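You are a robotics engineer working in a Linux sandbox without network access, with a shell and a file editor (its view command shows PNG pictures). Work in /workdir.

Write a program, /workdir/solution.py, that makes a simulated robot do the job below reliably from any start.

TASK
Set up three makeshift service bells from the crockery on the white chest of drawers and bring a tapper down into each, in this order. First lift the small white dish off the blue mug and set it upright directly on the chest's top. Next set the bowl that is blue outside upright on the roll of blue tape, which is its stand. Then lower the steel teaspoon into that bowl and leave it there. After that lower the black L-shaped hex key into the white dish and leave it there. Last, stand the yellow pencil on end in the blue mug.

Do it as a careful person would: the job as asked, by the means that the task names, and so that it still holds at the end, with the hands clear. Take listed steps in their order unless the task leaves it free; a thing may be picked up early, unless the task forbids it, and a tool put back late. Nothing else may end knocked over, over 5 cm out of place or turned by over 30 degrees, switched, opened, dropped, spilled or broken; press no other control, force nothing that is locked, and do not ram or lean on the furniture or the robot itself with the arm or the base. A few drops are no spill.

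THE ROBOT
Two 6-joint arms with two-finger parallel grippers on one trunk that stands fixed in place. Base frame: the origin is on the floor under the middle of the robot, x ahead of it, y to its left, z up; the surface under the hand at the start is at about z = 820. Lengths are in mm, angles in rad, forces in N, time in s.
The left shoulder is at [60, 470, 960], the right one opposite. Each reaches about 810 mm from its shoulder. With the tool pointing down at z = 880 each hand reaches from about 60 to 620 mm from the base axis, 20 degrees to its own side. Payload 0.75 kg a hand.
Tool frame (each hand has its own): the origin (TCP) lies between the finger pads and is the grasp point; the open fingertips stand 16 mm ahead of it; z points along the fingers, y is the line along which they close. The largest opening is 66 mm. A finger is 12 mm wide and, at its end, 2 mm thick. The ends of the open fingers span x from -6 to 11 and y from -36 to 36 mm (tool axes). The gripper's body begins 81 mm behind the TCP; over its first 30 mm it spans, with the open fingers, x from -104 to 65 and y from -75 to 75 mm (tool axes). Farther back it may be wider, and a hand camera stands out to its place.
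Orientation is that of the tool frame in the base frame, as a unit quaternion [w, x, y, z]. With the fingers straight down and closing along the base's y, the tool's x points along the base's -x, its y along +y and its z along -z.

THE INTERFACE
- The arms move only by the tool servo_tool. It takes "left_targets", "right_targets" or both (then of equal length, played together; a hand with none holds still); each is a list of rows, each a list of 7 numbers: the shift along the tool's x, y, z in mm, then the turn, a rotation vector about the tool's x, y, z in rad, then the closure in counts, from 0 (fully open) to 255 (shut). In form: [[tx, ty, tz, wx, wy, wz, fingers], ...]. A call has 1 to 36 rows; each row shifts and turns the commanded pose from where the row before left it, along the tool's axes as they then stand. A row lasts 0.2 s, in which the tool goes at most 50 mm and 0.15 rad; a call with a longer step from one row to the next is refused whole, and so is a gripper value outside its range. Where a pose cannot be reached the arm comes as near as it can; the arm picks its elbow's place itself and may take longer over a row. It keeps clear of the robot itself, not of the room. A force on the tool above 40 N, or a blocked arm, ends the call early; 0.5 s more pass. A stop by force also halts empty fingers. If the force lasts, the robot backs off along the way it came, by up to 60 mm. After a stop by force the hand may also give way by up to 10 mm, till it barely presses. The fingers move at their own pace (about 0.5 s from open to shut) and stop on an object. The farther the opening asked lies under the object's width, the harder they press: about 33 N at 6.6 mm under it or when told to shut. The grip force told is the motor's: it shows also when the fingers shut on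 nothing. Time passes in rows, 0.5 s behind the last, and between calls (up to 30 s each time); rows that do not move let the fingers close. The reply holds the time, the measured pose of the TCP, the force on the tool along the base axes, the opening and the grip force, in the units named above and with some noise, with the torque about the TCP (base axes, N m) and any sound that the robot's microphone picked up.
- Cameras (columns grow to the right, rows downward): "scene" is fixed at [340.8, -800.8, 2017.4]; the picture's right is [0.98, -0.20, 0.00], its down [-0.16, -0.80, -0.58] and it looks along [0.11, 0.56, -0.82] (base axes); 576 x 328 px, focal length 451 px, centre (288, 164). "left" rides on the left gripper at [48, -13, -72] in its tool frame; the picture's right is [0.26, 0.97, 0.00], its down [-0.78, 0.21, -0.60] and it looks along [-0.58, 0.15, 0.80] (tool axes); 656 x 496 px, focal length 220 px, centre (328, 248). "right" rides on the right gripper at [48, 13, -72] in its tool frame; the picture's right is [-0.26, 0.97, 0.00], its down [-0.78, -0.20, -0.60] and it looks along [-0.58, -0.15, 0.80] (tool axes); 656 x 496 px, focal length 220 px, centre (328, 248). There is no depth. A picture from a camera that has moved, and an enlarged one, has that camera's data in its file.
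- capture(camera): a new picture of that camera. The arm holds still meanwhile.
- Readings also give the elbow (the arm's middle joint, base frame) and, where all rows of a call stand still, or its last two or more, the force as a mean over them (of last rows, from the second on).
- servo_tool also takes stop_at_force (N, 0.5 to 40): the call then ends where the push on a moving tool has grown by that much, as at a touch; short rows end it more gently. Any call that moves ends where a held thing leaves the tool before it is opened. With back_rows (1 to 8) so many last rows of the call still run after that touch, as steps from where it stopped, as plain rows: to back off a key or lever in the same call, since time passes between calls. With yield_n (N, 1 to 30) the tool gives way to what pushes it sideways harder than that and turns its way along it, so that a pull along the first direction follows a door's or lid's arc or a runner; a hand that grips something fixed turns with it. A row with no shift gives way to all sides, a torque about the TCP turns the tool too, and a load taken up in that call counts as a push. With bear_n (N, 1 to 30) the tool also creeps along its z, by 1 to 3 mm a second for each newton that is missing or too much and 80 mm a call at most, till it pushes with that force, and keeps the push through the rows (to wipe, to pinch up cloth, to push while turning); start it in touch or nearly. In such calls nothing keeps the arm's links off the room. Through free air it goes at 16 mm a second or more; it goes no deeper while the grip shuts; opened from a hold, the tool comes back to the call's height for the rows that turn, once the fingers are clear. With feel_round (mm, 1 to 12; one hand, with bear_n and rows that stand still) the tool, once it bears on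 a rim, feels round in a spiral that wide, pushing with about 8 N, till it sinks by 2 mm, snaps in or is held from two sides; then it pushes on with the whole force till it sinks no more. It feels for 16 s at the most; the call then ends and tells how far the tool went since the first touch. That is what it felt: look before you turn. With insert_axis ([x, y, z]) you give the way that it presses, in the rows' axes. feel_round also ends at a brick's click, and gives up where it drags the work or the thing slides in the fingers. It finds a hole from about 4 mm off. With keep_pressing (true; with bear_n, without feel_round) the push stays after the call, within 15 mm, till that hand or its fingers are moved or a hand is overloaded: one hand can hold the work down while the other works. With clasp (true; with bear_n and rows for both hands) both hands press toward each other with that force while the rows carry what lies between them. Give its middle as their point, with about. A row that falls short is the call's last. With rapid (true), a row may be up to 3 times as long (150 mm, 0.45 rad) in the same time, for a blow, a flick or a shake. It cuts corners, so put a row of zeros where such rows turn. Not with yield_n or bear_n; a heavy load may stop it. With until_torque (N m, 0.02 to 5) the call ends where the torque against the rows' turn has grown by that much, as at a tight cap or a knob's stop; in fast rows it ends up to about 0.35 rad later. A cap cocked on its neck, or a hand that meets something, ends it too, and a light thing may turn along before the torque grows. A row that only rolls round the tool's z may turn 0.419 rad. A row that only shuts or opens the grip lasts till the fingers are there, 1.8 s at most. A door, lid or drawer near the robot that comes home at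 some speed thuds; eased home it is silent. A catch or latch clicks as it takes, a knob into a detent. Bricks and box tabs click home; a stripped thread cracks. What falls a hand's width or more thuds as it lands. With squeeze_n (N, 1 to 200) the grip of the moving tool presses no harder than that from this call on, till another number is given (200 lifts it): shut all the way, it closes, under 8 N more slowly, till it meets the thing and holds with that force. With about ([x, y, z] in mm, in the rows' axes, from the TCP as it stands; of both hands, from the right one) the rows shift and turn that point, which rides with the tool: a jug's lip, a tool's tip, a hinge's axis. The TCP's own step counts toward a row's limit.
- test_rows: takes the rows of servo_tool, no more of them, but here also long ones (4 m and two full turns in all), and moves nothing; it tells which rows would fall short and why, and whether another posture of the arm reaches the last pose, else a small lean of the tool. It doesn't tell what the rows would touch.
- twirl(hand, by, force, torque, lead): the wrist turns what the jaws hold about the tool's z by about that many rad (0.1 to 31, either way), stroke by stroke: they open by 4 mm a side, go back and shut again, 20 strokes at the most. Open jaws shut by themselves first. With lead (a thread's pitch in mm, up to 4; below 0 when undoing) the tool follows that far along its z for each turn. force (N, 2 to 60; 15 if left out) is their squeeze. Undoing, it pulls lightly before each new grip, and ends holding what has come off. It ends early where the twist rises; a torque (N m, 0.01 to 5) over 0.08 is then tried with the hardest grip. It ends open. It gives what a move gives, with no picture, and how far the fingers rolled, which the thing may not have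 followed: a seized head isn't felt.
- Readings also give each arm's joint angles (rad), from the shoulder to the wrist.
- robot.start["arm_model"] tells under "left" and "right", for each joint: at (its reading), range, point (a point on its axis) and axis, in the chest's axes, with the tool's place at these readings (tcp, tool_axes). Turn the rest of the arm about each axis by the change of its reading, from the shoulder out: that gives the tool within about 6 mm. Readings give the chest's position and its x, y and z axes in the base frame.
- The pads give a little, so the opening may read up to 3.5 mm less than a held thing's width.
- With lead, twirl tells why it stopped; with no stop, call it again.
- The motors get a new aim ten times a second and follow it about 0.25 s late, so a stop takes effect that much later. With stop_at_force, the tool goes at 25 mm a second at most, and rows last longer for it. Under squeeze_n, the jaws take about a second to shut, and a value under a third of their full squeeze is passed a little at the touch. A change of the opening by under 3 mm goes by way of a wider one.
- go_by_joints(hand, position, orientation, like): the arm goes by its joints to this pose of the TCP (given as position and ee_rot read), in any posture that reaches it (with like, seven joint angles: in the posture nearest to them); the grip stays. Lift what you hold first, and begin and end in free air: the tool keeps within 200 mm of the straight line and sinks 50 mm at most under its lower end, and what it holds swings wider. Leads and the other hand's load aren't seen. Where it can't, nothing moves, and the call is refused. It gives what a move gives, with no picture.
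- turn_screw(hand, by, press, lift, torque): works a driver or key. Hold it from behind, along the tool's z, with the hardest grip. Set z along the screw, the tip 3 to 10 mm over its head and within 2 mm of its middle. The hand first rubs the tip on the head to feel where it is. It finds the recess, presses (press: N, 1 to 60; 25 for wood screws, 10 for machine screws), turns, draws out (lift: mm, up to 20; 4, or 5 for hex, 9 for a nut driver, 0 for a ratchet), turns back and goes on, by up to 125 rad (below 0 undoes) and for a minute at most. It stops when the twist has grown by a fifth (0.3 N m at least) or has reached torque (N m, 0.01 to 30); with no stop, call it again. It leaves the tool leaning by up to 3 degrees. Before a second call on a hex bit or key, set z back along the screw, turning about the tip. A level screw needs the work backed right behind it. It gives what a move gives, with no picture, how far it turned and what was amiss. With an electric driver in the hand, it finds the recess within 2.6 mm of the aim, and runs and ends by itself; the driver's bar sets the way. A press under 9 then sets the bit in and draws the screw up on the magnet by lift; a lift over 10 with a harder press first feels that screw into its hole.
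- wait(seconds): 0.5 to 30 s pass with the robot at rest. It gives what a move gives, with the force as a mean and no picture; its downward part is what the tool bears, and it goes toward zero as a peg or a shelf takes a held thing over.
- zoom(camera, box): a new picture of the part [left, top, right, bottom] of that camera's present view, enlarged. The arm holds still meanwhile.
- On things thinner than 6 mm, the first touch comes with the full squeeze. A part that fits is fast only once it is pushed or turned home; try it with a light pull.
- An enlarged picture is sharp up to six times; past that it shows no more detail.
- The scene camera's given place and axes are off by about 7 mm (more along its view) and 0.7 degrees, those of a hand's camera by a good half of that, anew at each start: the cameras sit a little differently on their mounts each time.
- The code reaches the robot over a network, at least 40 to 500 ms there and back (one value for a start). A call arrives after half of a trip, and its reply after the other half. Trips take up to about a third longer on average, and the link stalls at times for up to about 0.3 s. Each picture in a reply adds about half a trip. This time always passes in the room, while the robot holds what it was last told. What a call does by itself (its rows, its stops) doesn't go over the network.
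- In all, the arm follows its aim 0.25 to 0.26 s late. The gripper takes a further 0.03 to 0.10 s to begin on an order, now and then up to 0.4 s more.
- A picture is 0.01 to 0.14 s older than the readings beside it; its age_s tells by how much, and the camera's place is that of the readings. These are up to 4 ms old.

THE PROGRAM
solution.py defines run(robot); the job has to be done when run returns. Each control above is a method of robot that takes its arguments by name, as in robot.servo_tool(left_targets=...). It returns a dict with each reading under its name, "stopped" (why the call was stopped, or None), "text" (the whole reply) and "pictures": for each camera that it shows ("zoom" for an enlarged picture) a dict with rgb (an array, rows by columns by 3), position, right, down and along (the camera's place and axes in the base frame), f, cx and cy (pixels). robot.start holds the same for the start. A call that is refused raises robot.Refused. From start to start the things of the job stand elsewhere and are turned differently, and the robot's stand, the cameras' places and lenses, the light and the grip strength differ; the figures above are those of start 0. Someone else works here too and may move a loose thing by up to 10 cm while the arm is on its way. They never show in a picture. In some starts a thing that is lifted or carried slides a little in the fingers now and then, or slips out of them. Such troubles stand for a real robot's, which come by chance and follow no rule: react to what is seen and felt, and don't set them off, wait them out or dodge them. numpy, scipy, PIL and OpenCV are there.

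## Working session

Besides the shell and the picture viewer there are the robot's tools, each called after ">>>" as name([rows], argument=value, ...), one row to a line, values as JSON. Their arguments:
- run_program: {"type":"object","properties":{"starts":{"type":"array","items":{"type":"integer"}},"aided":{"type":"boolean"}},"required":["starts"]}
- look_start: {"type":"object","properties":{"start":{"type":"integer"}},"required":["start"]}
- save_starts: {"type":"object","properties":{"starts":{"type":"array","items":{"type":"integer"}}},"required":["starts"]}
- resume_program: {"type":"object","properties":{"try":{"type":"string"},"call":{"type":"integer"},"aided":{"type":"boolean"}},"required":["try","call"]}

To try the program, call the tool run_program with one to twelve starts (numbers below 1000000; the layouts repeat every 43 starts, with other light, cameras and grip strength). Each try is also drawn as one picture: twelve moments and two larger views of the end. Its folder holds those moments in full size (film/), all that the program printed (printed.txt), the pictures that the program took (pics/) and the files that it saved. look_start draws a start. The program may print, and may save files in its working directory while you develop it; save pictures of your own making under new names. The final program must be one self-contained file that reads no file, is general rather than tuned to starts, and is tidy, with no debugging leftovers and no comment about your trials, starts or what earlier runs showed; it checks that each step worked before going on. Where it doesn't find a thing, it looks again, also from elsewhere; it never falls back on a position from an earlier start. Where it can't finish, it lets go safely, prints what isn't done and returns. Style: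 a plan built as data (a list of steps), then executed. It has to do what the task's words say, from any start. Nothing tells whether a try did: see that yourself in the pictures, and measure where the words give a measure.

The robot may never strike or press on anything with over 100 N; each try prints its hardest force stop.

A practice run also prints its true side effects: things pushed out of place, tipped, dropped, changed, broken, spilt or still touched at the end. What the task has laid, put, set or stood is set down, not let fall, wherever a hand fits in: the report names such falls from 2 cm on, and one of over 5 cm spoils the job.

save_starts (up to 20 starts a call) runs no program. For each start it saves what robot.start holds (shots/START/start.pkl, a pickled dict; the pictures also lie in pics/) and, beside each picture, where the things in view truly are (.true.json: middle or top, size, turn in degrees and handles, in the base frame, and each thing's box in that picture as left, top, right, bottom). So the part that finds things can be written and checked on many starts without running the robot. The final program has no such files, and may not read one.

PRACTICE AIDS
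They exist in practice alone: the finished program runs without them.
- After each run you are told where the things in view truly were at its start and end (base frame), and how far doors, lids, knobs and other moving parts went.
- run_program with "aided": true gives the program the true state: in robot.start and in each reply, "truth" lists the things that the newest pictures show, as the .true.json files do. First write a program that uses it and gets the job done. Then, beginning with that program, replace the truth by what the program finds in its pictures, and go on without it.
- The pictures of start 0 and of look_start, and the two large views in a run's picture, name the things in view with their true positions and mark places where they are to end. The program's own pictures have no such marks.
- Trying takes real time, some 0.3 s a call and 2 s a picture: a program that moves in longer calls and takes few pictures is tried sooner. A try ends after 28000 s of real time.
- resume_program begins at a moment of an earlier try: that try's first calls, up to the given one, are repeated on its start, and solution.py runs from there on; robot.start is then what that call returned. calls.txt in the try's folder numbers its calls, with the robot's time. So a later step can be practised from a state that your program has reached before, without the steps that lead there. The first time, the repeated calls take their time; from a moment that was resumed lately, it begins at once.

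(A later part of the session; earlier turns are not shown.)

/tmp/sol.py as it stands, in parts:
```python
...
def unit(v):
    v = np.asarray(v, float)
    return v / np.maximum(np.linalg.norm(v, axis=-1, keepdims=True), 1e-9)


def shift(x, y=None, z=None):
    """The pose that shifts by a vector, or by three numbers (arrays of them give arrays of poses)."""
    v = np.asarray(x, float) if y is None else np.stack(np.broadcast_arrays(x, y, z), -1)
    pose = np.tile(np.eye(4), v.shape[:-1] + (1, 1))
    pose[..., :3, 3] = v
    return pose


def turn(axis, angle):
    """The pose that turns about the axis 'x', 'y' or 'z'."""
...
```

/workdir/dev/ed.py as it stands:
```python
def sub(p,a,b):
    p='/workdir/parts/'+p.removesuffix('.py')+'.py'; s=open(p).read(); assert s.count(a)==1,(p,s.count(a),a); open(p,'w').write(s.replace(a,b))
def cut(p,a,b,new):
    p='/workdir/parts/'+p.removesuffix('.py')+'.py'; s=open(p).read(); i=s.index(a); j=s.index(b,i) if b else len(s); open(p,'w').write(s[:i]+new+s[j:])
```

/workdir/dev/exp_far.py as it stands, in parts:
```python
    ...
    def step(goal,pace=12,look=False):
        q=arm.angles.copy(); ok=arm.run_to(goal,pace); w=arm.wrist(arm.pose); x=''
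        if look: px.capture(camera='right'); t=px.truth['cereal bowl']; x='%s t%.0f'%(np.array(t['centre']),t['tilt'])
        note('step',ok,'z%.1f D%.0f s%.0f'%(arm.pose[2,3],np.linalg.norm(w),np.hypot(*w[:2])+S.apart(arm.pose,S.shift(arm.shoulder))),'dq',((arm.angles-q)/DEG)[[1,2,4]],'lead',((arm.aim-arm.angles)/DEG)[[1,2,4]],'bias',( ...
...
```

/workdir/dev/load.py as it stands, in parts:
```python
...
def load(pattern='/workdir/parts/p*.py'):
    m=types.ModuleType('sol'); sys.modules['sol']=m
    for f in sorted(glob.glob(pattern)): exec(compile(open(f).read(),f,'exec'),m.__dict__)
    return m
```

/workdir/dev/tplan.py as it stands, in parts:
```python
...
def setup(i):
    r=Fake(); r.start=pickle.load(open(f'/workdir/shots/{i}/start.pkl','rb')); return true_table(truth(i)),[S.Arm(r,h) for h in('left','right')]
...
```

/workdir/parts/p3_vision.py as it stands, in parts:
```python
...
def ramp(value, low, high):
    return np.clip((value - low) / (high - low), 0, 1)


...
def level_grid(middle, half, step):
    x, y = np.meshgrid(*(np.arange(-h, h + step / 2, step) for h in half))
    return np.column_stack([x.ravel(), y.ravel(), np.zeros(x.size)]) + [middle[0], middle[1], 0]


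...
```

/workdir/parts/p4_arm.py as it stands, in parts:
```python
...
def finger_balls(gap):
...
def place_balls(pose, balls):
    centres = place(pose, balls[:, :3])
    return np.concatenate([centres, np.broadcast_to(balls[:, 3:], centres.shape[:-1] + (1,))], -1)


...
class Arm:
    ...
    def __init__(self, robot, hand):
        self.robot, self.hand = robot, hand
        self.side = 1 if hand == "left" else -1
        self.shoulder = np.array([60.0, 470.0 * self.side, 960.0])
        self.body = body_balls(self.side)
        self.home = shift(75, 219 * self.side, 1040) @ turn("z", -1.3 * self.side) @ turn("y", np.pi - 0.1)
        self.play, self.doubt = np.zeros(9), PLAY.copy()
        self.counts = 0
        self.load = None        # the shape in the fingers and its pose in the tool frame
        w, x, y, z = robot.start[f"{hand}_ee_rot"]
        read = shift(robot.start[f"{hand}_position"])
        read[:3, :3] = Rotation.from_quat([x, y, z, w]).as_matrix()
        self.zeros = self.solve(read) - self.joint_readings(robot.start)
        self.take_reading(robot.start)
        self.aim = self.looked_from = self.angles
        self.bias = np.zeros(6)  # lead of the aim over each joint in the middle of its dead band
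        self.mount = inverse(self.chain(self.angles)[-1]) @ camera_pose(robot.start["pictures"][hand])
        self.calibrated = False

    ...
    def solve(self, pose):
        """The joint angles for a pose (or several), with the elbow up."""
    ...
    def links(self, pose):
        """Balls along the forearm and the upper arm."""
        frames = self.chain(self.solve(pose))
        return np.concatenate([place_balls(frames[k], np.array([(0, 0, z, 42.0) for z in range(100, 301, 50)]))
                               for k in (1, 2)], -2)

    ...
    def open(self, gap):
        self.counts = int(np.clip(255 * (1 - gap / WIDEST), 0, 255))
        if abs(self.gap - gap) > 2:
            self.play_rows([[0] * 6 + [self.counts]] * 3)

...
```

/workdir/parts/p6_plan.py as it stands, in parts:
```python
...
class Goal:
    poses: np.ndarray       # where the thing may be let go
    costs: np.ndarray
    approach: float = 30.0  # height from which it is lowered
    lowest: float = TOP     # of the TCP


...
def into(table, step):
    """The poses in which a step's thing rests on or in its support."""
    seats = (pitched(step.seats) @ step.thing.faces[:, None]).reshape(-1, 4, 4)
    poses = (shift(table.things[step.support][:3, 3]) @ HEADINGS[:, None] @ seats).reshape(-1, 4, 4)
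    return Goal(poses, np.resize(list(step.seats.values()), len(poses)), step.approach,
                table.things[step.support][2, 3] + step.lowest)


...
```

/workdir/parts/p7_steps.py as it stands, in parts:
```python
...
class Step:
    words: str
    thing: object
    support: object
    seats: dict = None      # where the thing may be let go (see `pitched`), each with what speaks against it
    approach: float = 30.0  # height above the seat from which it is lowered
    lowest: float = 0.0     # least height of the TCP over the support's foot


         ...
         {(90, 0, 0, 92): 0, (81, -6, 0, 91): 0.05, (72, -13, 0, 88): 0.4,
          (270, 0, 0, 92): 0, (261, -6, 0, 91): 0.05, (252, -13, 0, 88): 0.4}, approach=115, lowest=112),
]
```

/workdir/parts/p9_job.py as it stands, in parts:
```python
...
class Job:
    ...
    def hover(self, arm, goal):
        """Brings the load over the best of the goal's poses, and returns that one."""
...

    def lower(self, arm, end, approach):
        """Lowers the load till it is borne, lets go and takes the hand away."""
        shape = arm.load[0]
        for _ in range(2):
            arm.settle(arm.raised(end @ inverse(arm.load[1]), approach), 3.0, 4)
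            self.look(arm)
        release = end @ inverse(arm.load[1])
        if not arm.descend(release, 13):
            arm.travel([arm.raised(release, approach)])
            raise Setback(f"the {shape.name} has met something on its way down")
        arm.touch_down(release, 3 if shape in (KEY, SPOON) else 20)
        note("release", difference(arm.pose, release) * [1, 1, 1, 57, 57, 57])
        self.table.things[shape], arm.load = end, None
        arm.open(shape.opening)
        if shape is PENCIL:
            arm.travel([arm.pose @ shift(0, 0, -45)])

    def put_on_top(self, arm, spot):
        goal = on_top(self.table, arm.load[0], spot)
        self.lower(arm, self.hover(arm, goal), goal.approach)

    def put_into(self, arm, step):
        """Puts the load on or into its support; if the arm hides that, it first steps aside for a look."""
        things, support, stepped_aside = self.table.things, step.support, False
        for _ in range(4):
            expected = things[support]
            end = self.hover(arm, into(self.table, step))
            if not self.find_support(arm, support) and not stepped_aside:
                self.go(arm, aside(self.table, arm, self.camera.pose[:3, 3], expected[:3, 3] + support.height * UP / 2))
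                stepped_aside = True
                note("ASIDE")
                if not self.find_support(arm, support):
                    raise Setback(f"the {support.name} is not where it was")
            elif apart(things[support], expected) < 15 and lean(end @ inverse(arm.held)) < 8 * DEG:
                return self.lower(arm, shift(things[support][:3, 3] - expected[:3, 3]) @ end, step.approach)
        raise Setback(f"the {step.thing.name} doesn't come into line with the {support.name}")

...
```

View /tmp/m.png

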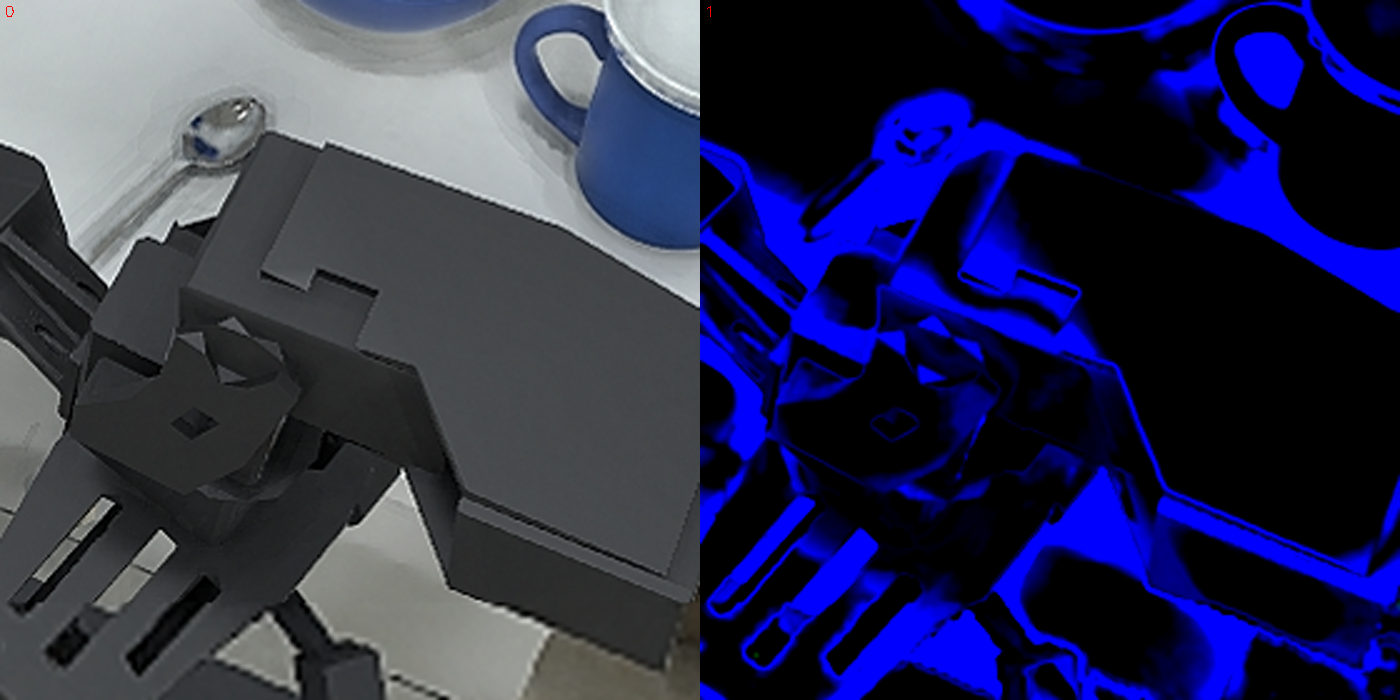

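```bash
cd /workdir && ls runs/034_start103/pics | head -12; python - <<'EOF'
import cv2,glob,json,numpy as np
fs=[f for f in sorted(glob.glob('/workdir/runs/034_start103/pics/*scene.png'))][:3]+[f for f in sorted(glob.glob('/workdir/runs/034_start93/pics/*scene.png'))][1:2]
ims=[cv2.imread(f) for f in fs]; print(fs,[i.shape for i in ims])
for f in fs: print(json.load(open(f[:-4]+'.json')))
ims=[cv2.resize(i,(720,410)) for i in ims]
cv2.imwrite('/tmp/m.png',np.vstack([np.hstack(ims[:2]),np.hstack(ims[2:])]))
EOF
head -8 runs/034_start103/calls.txt | cut -c1-200
```

```text
000_left.json
000_left.png
000_right.json
000_right.png
000_scene.json
000_scene.png
004_scene.json
004_scene.png
005_zoom.json
005_zoom.png
006_zoom.json
006_zoom.png
['/workdir/runs/034_start103/pics/000_scene.png', '/workdir/runs/034_start103/pics/004_scene.png', '/workdir/runs/034_start103/pics/076_scene.png', '/workdir/runs/034_start93/pics/004_scene.png'] [(328, 576, 3), (328, 576, 3), (328, 576, 3), (328, 576, 3)]
{'position': [-216.4, -284.7, 1663.8], 'right': [0.4278, -0.9039, 0.0], 'down': [-0.6615, -0.313, -0.6815], 'along': [0.616, 0.2915, -0.7318], 'f': 450.6, 'cx': 288.0, 'cy': 164.0, 'age_s': 0.03}
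{'position': [-216.4, -284.7, 1663.8], 'right': [0.4278, -0.9039, 0.0], 'down': [-0.6615, -0.313, -0.6815], 'along': [0.616, 0.2915, -0.7318], 'f': 450.6, 'cx': 288.0, 'cy': 164.0, 'age_s': 0.034}
{'position': [-216.4, -284.7, 1663.8], 'right': [0.4278, -0.9039, 0.0], 'down': [-0.6615, -0.313, -0.6815], 'along': [0.616, 0.2915, -0.7318], 'f': 450.6, 'cx': 288.0, 'cy': 164.0, 'age_s': 0.027}
{'position': [323.4, -941.0, 1701.4], 'right': [0.9819, -0.1892, 0.0], 'down': [-0.1154, -0.5989, -0.7925], 'along': [0.15, 0.7782, -0.6099], 'f': 450.6, 'cx': 288.0, 'cy': 164.0, 'age_s': 0.033}
1 4.7 s servo_tool
2 8.1 s servo_tool
3 8.4 s capture
4 12.1 s zoom
5 12.5 s zoom
6 12.9 s zoom
7 13.3 s zoom
8 46.9 s servo_tool
```

View /tmp/m.png

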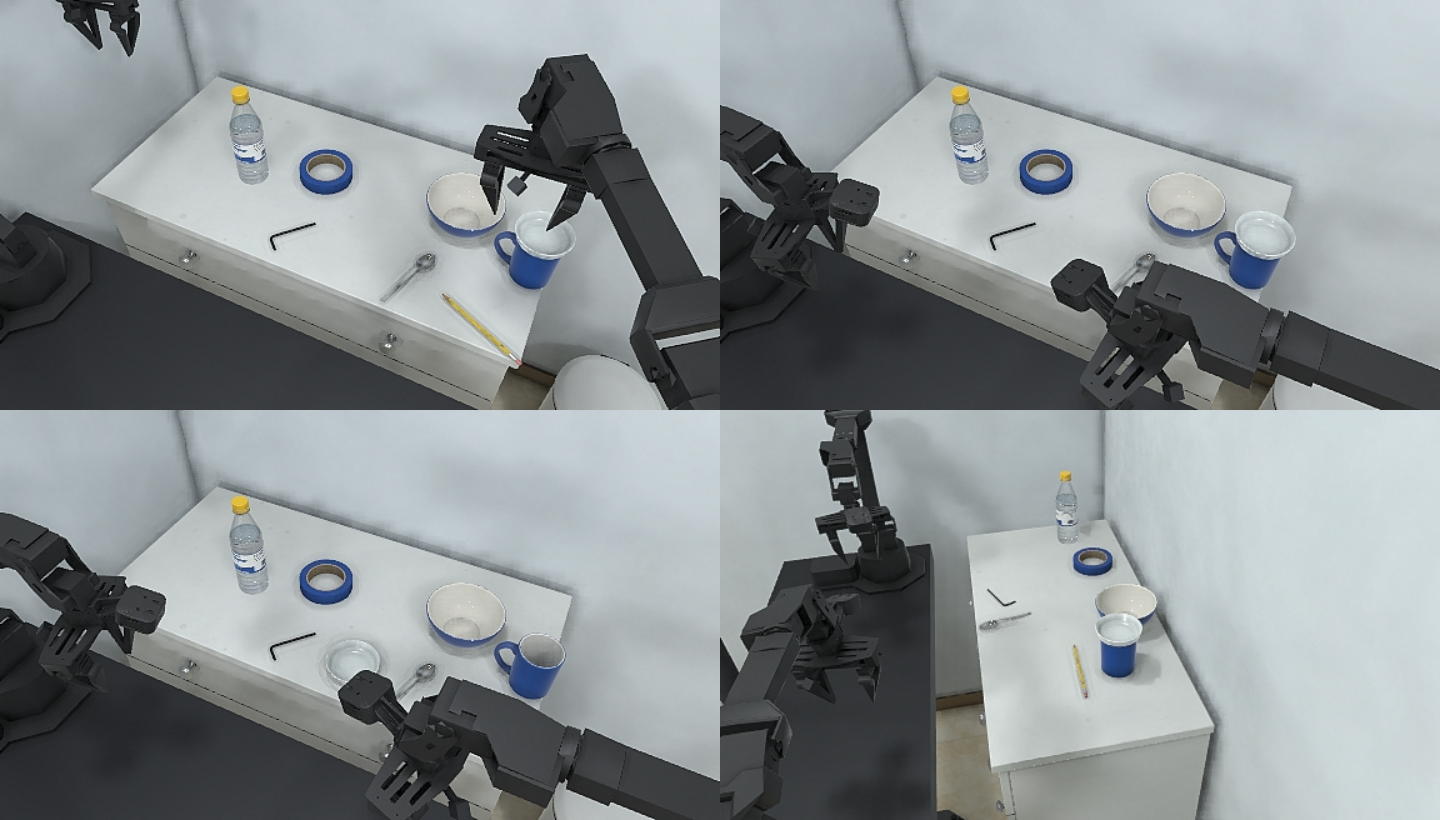

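```bash
cd /workdir && python - <<'EOF'
import glob,json,numpy as np
seen={}
for f in glob.glob('/workdir/runs/*_start*/pics/000_scene.json')+glob.glob('/workdir/shots/*/pics/000_scene.json'):
    s=int(f.split('/')[3].split('start')[-1]); p=json.load(open(f))
    if 'position' in p: seen[s]=p['position']
for s in sorted(seen,key=lambda s:seen[s][0]): print(s,s%43,np.array(seen[s]).astype(int),end=' | ')
EOF
```

```text
103 17 [-216 -284 1663] | 102 16 [ -24 -464 2119] | 94 8 [ -20 -959 2324] | 68 25 [  -9 -680 2016] | 26 26 [  -8 -432 1721] | 55 12 [   -7 -1011  2050] | 10 10 [  20 -835 1693] | 58 15 [  62 -727 1823] | 31 31 [  66 -806 1757] | 46 3 [  68 -699 1816] | 11 11 [  70 -558 1924] | 44 1 [ 126 -668 1887] | 89 3 [ 141 -682 1865] | 7 7 [  157 -1004  2119] | 97 11 [ 165 -924 1613] | 16 16 [ 175 -644 1550] | 23 23 [ 203 -692 2202] | 66 23 [ 217 -579 1841] | 24 24 [ 219 -619 1790] | 57 14 [ 262 -829 1975] | 12 12 [ 305 -608 1591] | 18 18 [ 306 -685 1605] | 93 7 [ 323 -941 1701] | 0 0 [ 340 -800 2017] | 9 9 [ 365 -597 1680] | 30 30 [ 368 -726 1579] | 59 16 [ 368 -610 1665] | 3 3 [ 376 -796 1834] | 100 14 [ 379 -469 1841] | 13 13 [ 382 -698 1621] | 73 30 [ 387 -743 1556] | 52 9 [ 390 -716 1515] | 22 22 [ 396 -638 1689] | 60 17 [  401 -1349  2022] | 67 24 [ 402 -703 1906] | 96 10 [ 404 -667 1970] | 21 21 [ 404 -749 1877] | 72 29 [ 407 -883 1829] | 63 20 [ 409 -703 1543] | 54 11 [ 420 -710 1912] | 99 13 [ 420 -704 1621] | 8 8 [ 439 -554 1789] | 25 25 [ 446 -718 1600] | 19 19 [ 449 -779 1503] | 15 15 [ 456 -856 1801] | 101 15 [ 462 -832 1831] | 2 2 [ 463 -600 1624] | 1 1 [ 467 -722 1571] | 91 5 [ 470 -637 1568] | 29 29 [ 472 -894 1816] | 113 27 [ 477 -313 1815] | 86 0 [ 480 -671 1656] | 74 31 [ 482 -642 1565] | 90 4 [ 488 -748 1554] | 98 12 [ 490 -635 1575] | 50 7 [ 494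 -898 1771] | 62 19 [  500 -1195  2205] | 51 8 [ 500 -938 1901] | 70 27 [ 500 -330 1802] | 56 13 [ 506 -889 1952] | 71 28 [ 518 -851 1806] | 48 5 [  523 -1075  2220] | 43 0 [ 543 -700 1616] | 61 18 [ 547 -726 1589] | 53 10 [ 550 -938 1699] | 47 4 [ 559 -884 1946] | 14 14 [  569 -1215  1969] | 17 17 [  590 -1209  2193] | 28 28 [  591 -1068  2079] | 92 6 [ 592 -755 1530] | 69 26 [ 596 -691 1625] | 88 2 [ 602 -529 1699] | 27 27 [ 603 -285 1826] | 65 22 [  603 -1061  1694] | 5 5 [ 605 -569 1649] | 45 2 [ 609 -697 2027] | 6 6 [ 609 -757 1523] | 49 6 [ 614 -805 1876] | 4 4 [ 624 -961 1847] | 87 1 [ 625 -938 1861] | 20 20 [  626 -1038  2303] | 95 9 [ 628 -662 1589] | 
```

```bash
cd /workdir && cat dev/tplan.py && cat > /tmp/occ.py <<'EOF'
import os; os.environ['OMP_NUM_THREADS']='1'; os.environ['OPENBLAS_NUM_THREADS']='1'
import sys,glob,json; sys.path.insert(0,'/workdir/dev'); from tplan import *
t,arms=setup(0)
cams={}
for f in glob.glob('/workdir/runs/*_start*/pics/000_scene.json'):
    s=int(f.split('/')[3].split('start')[-1]); p=json.load(open(f))
    if 'position' in p: cams[s]=np.array(p['position'])
for k,c in enumerate([(-300,-100,1700),(-400,0,1900),(-300,200,1700),(-250,450,1700),(-300,-500,1600),(-200,-700,1600),(-500,-400,2000)]): cams[1000+k]=np.array(c,float)
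spots=S.level_grid((511,100),(200,420),20)+820*S.UP
def hidden(arm,pose,eye):
    b=np.concatenate([S.place_balls(pose,arm.body),arm.links(pose),S.place_balls(pose,S.finger_balls(66))],-2)
    u=S.unit(spots-eye); off=b[:,:3]-eye; d=np.linalg.norm(np.cross(u[:,None],off),axis=-1)
    return (d<b[:,3]+12).any(1).mean()
sw=[-0.5,0,0.35,0.7,1.0]
for s in sorted(cams,key=lambda s:cams[s][0])[:26]:
    out=[]
    for arm in arms:
        out.append(' '.join('%3.0f'%(100*hidden(arm,S.shift(arm.shoulder)@S.turn('z',-arm.side*a)@S.shift(-arm.shoulder)@arm.home,cams[s])) for a in sw))
    arm=arms[1]
    print(s,cams[s].astype(int),'L',out[0],' R',out[1],' Rout',' '.join('%3.0f'%(100*hidden(arm,S.shift(arm.shoulder)@S.turn('z',a)@S.shift(-arm.shoulder)@arm.home,cams[s])) for a in (-2.3,-2.7,-3.1)))
print(np.degrees(arms[1].solve(arms[1].home)))
EOF
python /tmp/occ.py
```

```text
import sys; sys.path.insert(0,'/workdir/dev'); from tsurvey import *; from tr import truth
from multiprocessing import Pool
np.set_printoptions(precision=0)
def setup(i):
    r=Fake(); r.start=pickle.load(open(f'/workdir/shots/{i}/start.pkl','rb')); return true_table(truth(i)),[S.Arm(r,h) for h in('left','right')]
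def one(i):
    t,arms=setup(i); out=[]; t0=time.time()
    for k,step in enumerate(S.PLAN):
        for n in range(3):
            m=S.choose_move(t,arms,step,S.PLAN[k+1:])
            if m.arm is None: out.append(step.thing.name+' NONE'); break
            rel=m.end@S.inverse(t.things[step.thing])@m.grasp; D=lambda p:np.linalg.norm(m.arm.wrist(p))
            if m.cost>1.2 or step.thing is S.BOWL: out.append('%s%s %.1f t%.0f/%.0f D%.0f/%.0f'%(step.thing.name[:3],m.arm.hand[0].upper(),m.cost,180-S.lean(m.grasp)/S.DEG,180-S.lean(rel)/S.DEG,D(m.grasp),D(rel))+' s%.0f/%.0f'%(m.arm.leverage(m.grasp),m.arm.leverage(rel))+'>'*(m.spot is not None))
            t=t.changed(step.thing,m.end)
            if m.spot is None or k==0: break
    return '%d (%.0fs) '%(i,time.time()-t0)+' | '.join(out)
if __name__=='__main__':
    for l in Pool(2).imap(one,[int(a) for a in sys.argv[1:]] or range(32)): print(l,flush=True)
1006 [-500 -400 2000] L  11   6   0   0   0  R  21  16   5   1   0  Rout   0   0   0
1001 [-400    0 1900] L  23  13   3   0   0  R   6   4   0   0   0  Rout   0   0   0
1000 [-300 -100 1700] L  18  11   1   0   0  R   9   7   0   0   0  Rout   0   0   0
1002 [-300  200 1700] L  35  27  10   1   0  R   0   1   0   0   0  Rout   0   0   0
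1004 [-300 -500 1600] L   1   0   0   0   0  R  36  55  39  19  10  Rout   9  13  16
1003 [-250  450 1700] L  45  32  16  10   9  R   0   0   0   0   0  Rout   0   0   0
103 [-216 -284 1663] L   7   3   0   0   0  R  23  14   2   0   0  Rout   0   0   0
1005 [-200 -700 1600] L   0   0   0   0   0  R  53  54  38  29  29  Rout  29  29  29
102 [ -24 -464 2119] L   3   0   0   0   0  R   4   0   0   0   0  Rout   0   0   0
94 [ -20 -959 2324] L   1   0   0   0   0  R   3   0   0   0   0  Rout   0   0   0
68 [  -9 -680 2016] L   1   0   0   0   0  R   5   0   0   0   0  Rout   0   0   0
26 [  -8 -432 1721] L   1   0   0   0   0  R  11   0   0   0   0  Rout   0   0   0
55 [   -7 -1011  2050] L   0   0   0   0   0  R   6   0   0   0   0  Rout   1   0   0
10 [  20 -835 1693] L   0   0   0   0   0  R  17   0   0   0   1  Rout   5   0   0
58 [  62 -727 1823] L   0   0   0   0   0  R   5   0   0   0   0  Rout   0   0   0
31 [  66 -806 1757] L   0   0   0   0   0  R   8   0   0   0   0  Rout   0   0   0
46 [  68 -699 1816] L   0   0   0   0   0  R   5   0   0   0   0  Rout   0   0   0
11 [  70 -558 1924] L   1   0   0   0   0  R   3   0   0   0   0  Rout   0   0   0
44 [ 126 -668 1887] L   0   0   0   0   0  R   2   0   0   0   0  Rout   0   0   0
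89 [ 141 -682 1865] L   0   0   0   0   0  R   2   0   0   0   0  Rout   0   0   0
7 [  157 -1004  2119] L   0   0   0   0   0  R   0   0   0   0   0  Rout   0   0   0
97 [ 165 -924 1613] L   0   0   0   0   0  R   5   0   0   0   0  Rout   6   0   0
16 [ 175 -644 1550] L   0   0   0   0   0  R   4   0   0   0   0  Rout   0   0   0
23 [ 203 -692 2202] L   0   0   0   0   0  R   0   0   0   0   0  Rout   0   0   0
66 [ 217 -579 1841] L   0   0   0   0   0  R   0   0   0   0   0  Rout   0   0   0
24 [ 219 -619 1790] L   0   0   0   0   0  R   0   0   0   0   0  Rout   0   0   0
[ 88. -13. 106.  -1.  81.  13.]
```

```bash
cd /workdir && cat > /tmp/bt.py <<'EOF'
import glob,re,numpy as np,collections
R=collections.defaultdict(list)
for d in sorted(glob.glob('/workdir/runs/0[23]*_start*')):
    try: L=open(d+'/notes.txt').read().splitlines()
    except: continue
    if int(d.split('/')[-1][:3]) not in(27,29,30,34): continue
    cur=None; out=None
    for l in L:
        w=l.split()
        if len(w)<2: continue
        if w[1]=='MOVE': cur=w[2]+('' if 'None' in l else '>')
        if w[1] in('touch','no'): kind=w[1]
        if w[1]=='release' and '@' in l: R[cur].append('%s%s'%(l.split('[')[1].split()[2],'*'*(kind=='no')))
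for k,v in R.items(): print(k,' '.join(sorted(v,key=lambda s:float(s.strip('*')))))
EOF
python /tmp/bt.py; python - <<'EOF'
import pickle
s=pickle.load(open('/workdir/shots/0/start.pkl','rb'))
for h in('left','right'): print([j['range'] for j in s['arm_model'][h]['joints']] if 'joints' in s['arm_model'][h] else s['arm_model'][h])
EOF
```

```text
dish> -10.6 -9.3 -9.2 -8.7 -7.5 -6.8 -5.9 -5.8 -4.9 -4.1 -3.8 -3.5 -2.7 -2.4 -2. -2. -1.3 -1.1 -0.9 -0.8 -0.3 -0.1 0.3 0.7 0.8 1. 1.1 1.5 1.5 1.5 1.8 2. 2. 2. 2.1 2.2 2.5 2.5 2.7 2.9 3.1 3.1 3.3 3.5 4.5 4.9 5.4 7.3
bowl> -7.8 -3.6 -2.9 -2.8 -2.4 -2.2 -2.1 -1.8 -1.2 -0.4 -0.2 0.2 0.4 0.4 0.5 0.8 1.5 1.8 1.9 1.9 2.7 3.1 4.9 6.5 10.6
bowl -6.6 -5.9 -4.4 -3.9 -3.8 -3.5 -3.1 -2.8 -2.8 -2.6 -2.6 -2.5 -2.3 -2.2 -1.8 -1.6 -1.6 -1.4 -1.4 -1.4 -1.4 -1.3 -1.3 -1.2 -1.2 -1.1 -1.1 -1. -0.9 -0.9 -0.8 -0.7 -0.6 -0.6 -0.6 -0.6 -0.2 0. 0.1 0.1 0.4 0.4 0.6 0.6 0.8 1.2 1.2 1.4 1.5 3.9 15.6
spoon> -2.2* -0.9 -0.8 0.2 1.4 1.5 2.5 3.8
spoon -5.5* -3.8* -3.4* -3.4* -3.3* -3.3* -3.1* -2.9* -2.7* -2.7* -2.7* -2.5* -2.4* -2.4* -2.4* -2.3* -2.2* -2.2* -2.2* -2.1* -1.7 -1.5 -1.5 -1.4 -1.4 -1.4 -1.4 -1.3 -1.2 -1.1 -1.1 -1. -0.7 -0.1 0.2 0.3 0.3 0.3 0.4 0.6 0.7 0.9 1. 1.5 3.5 4. 4.4 6.
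hex -7.* -6.8* -4.3* -4.* -3.6* -3.6* -3.1* -2.9* -2.8* -2.8* -2.8* -2.7* -2.7* -2.7* -2.6* -2.6* -2.6* -2.5* -2.5* -2.4* -2.4* -2.4* -2.3* -2.2* -2.2* -2.2* -2.1* -2.1* -2.1* -2.1* -2.* -2.* -2.* -1.9 -1.7 -1.5 -1.5 -1.4 -1.3 -1.1 -0.9 -0.8 -0.8 -0.7 -0.7 -0.4 0.2 1.5
pencil -9.8 -8.1 -5.7 -5.2 -3.9 -3.4 -2.3 -2.2 -2.2 -1.8 -1.7 -1.2 -1.1 -0.6 -0.5 -0.5 -0.3 -0.2 0. 0.2 0.3 0.4 0.4 0.4 0.7 0.9 1.1 1.7 1.7 1.8 1.8 1.8 1.9 1.9 2. 2.1 2.4 2.6 2.7 3.1 3.4 3.4 3.5 3.5 3.6 4.2 4.9 5.
pencil> 2.7
hex> -1.3 2.3 4. 5.5
{'at': [0.87476, 0.14853, 0.0, 1.16239, -0.00157, 1.84062, 0.87389], 'range': [[-3.05433, 3.05433], [-1.81514, 1.22173], [0.0, 0.0], [0.03491, 3.10669], [-3.05433, 3.05433], [-1.8326, 2.19911], [-3.05433, 3.05433]], 'point': [[60.0, 470.0, -48.0], [60.0, 470.0, 0.0], [60.0, 470.0, 0.0], [126.2, 390.7, 287.9], [250.1, 242.4, 339.3], [312.1, 168.2, 365.0], [311.6, 169.1, 260.2]], 'axis': [[0.0, 0.0, -1.0], [0.7674, 0.6411, 0.0], [0.0, 0.0, 0.0], [0.7674, 0.6411, 0.0], [-0.6196, 0.7417, -0.257], [0.7672, 0.6414, 0.0015], [0.0053, -0.0086, 0.9999]], 'slides': [False, False, False, False, False, False, False], 'tcp': [311.1, 170.0, 165.2], 'tool_axes': [[-1.0, -0.0002, 0.0045], [-0.0002, 1.0, 0.0086], [-0.0045, 0.0086, -1.0]]}
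{'at': [1.05296, 0.33283, 0.0, 0.8971, 0.00087, 1.9251, 1.05069], 'range': [[-3.05433, 3.05433], [-1.81514, 1.22173], [0.0, 0.0], [0.03491, 3.10669], [-3.05433, 3.05433], [-1.8326, 2.19911], [-3.05433, 3.05433]], 'point': [[60.0, -470.0, -48.1], [60.0, -470.0, 0.0], [60.0, -470.0, 0.0], [136.4, -335.9, 264.1], [229.7, -172.2, 330.9], [276.3, -90.3, 364.4], [275.6, -91.5, 259.6]], 'axis': [[0.0, 0.0, 1.0], [-0.8689, 0.495, 0.0], [0.0, 0.0, 0.0], [-0.8689, 0.495, 0.0], [0.4665, 0.8189, 0.3343], [-0.869, 0.4948, 0.0008], [-0.0074, -0.0113, -0.9999]], 'slides': [False, False, False, False, False, False, False], 'tcp': [274.9, -92.5, 164.6], 'tool_axes': [[-1.0, -0.0018, 0.0066], [-0.0019, 0.9999, -0.0113], [-0.0066, -0.0113, -0.9999]]}
```

```bash
cd /workdir && cat > /tmp/ed2.py <<'EOF'
import sys; sys.path.insert(0,'/workdir/dev')
from ed import *
sub('p4_arm','''        self.home = shift(75, 219 * self.side, 1040) @ turn("z", -1.3 * self.side) @ turn("y", np.pi - 0.1)
''','''        # The arm parks further back where the scene camera looks over it from behind.
        swing = 0.7 * ramp(-robot.start["pictures"]["scene"]["position"][0], 20, 200)
        self.home = shift(self.shoulder) @ turn("z", -(1.51 + swing) * self.side) @ shift(251, 0, 80)
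        self.home = self.home @ turn("z", 0.21 * self.side) @ turn("y", np.pi - 0.1)
''')
sub('p7_steps','''    lowest: float = 0.0     # least height of the TCP over the support's foot
''','''    beyond: float = 3.0     # how far below the seat the hand may feel for the support
    lowest: float = 0.0     # least height of the TCP over the support's foot
''')
sub('p7_steps','''(252, -13, 0, 88): 0.4}, approach=115, lowest=112),''','''(252, -13, 0, 88): 0.4},
         approach=115, beyond=20, lowest=112),''')
sub('p6_plan','''    approach: float = 30.0  # height from which it is lowered
    lowest: float = TOP     # of the TCP
''','''    approach: float = 30.0  # these three are as in a Step, but `lowest` is a height in the base frame
    beyond: float = 14.0
    lowest: float = TOP
''')
sub('p6_plan','''len(poses)), step.approach,
''','''len(poses)), step.approach, step.beyond,
''')
sub('p9_job','''    def lower(self, arm, end, approach):''','''    def lower(self, arm, end, approach, beyond):''')
sub('p9_job','''3 if shape in (KEY, SPOON) else 20)''','''beyond)''')
sub('p9_job','''self.hover(arm, goal), goal.approach)''','''self.hover(arm, goal), goal.approach, goal.beyond)''')
sub('p9_job','''                return self.lower(arm, shift(things[support][:3, 3] - expected[:3, 3]) @ end, step.approach)
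''','''                end = shift(things[support][:3, 3] - expected[:3, 3]) @ end
                return self.lower(arm, end, step.approach, step.beyond)
''')
EOF
python /tmp/ed2.py && grep -n "Goal(" parts/* dev/*.py && python - <<'EOF'
import sys; sys.path.insert(0,'/workdir/dev'); from tplan import *
np.set_printoptions(precision=2)
t,arms=setup(0)
for a in arms: print(a.home, S.shift(75, 219 * a.side, 1040) @ S.turn("z", -1.3 * a.side) @ S.turn("y", np.pi - 0.1)-a.home)
EOF
```

```text
parts/p6_plan.py:110:    return Goal(poses, crowding(room - 4) + crowding(margin + 5) / 2)
parts/p6_plan.py:123:    return Goal(poses, np.resize(list(step.seats.values()), len(poses)), step.approach, step.beyond,
dev/exp_lean.py:15:            g=S.Goal(poses,S.crowding(T.clearance(balls,(shape,S.DISH),floor=False)-10)+S.crowding(T.margin(balls[...,:3]).min(1)-10))
dev/exp_sweep.py:12:            balls=S.place_balls(poses,shape.balls); g=S.Goal(poses,S.crowding(T.clearance(balls,(shape,),floor=False)-4)+S.crowding(T.margin(balls[...,:3]).min(1)-10))
[[  -0.27    0.96    0.03   75.25]
 [   0.96    0.27   -0.1   219.46]
 [  -0.1     0.     -1.   1040.  ]
 [   0.      0.      0.      1.  ]] [[ 0.    0.   -0.   -0.25]
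 [ 0.   -0.    0.   -0.46]
 [ 0.    0.    0.    0.  ]
 [ 0.    0.    0.    0.  ]]
[[  -0.27   -0.96    0.03   75.25]
 [  -0.96    0.27    0.1  -219.46]
 [  -0.1     0.     -1.   1040.  ]
 [   0.      0.      0.      1.  ]] [[ 0.    0.   -0.   -0.25]
 [ 0.   -0.    0.    0.46]
 [ 0.    0.    0.    0.  ]
 [ 0.    0.    0.    0.  ]]
```

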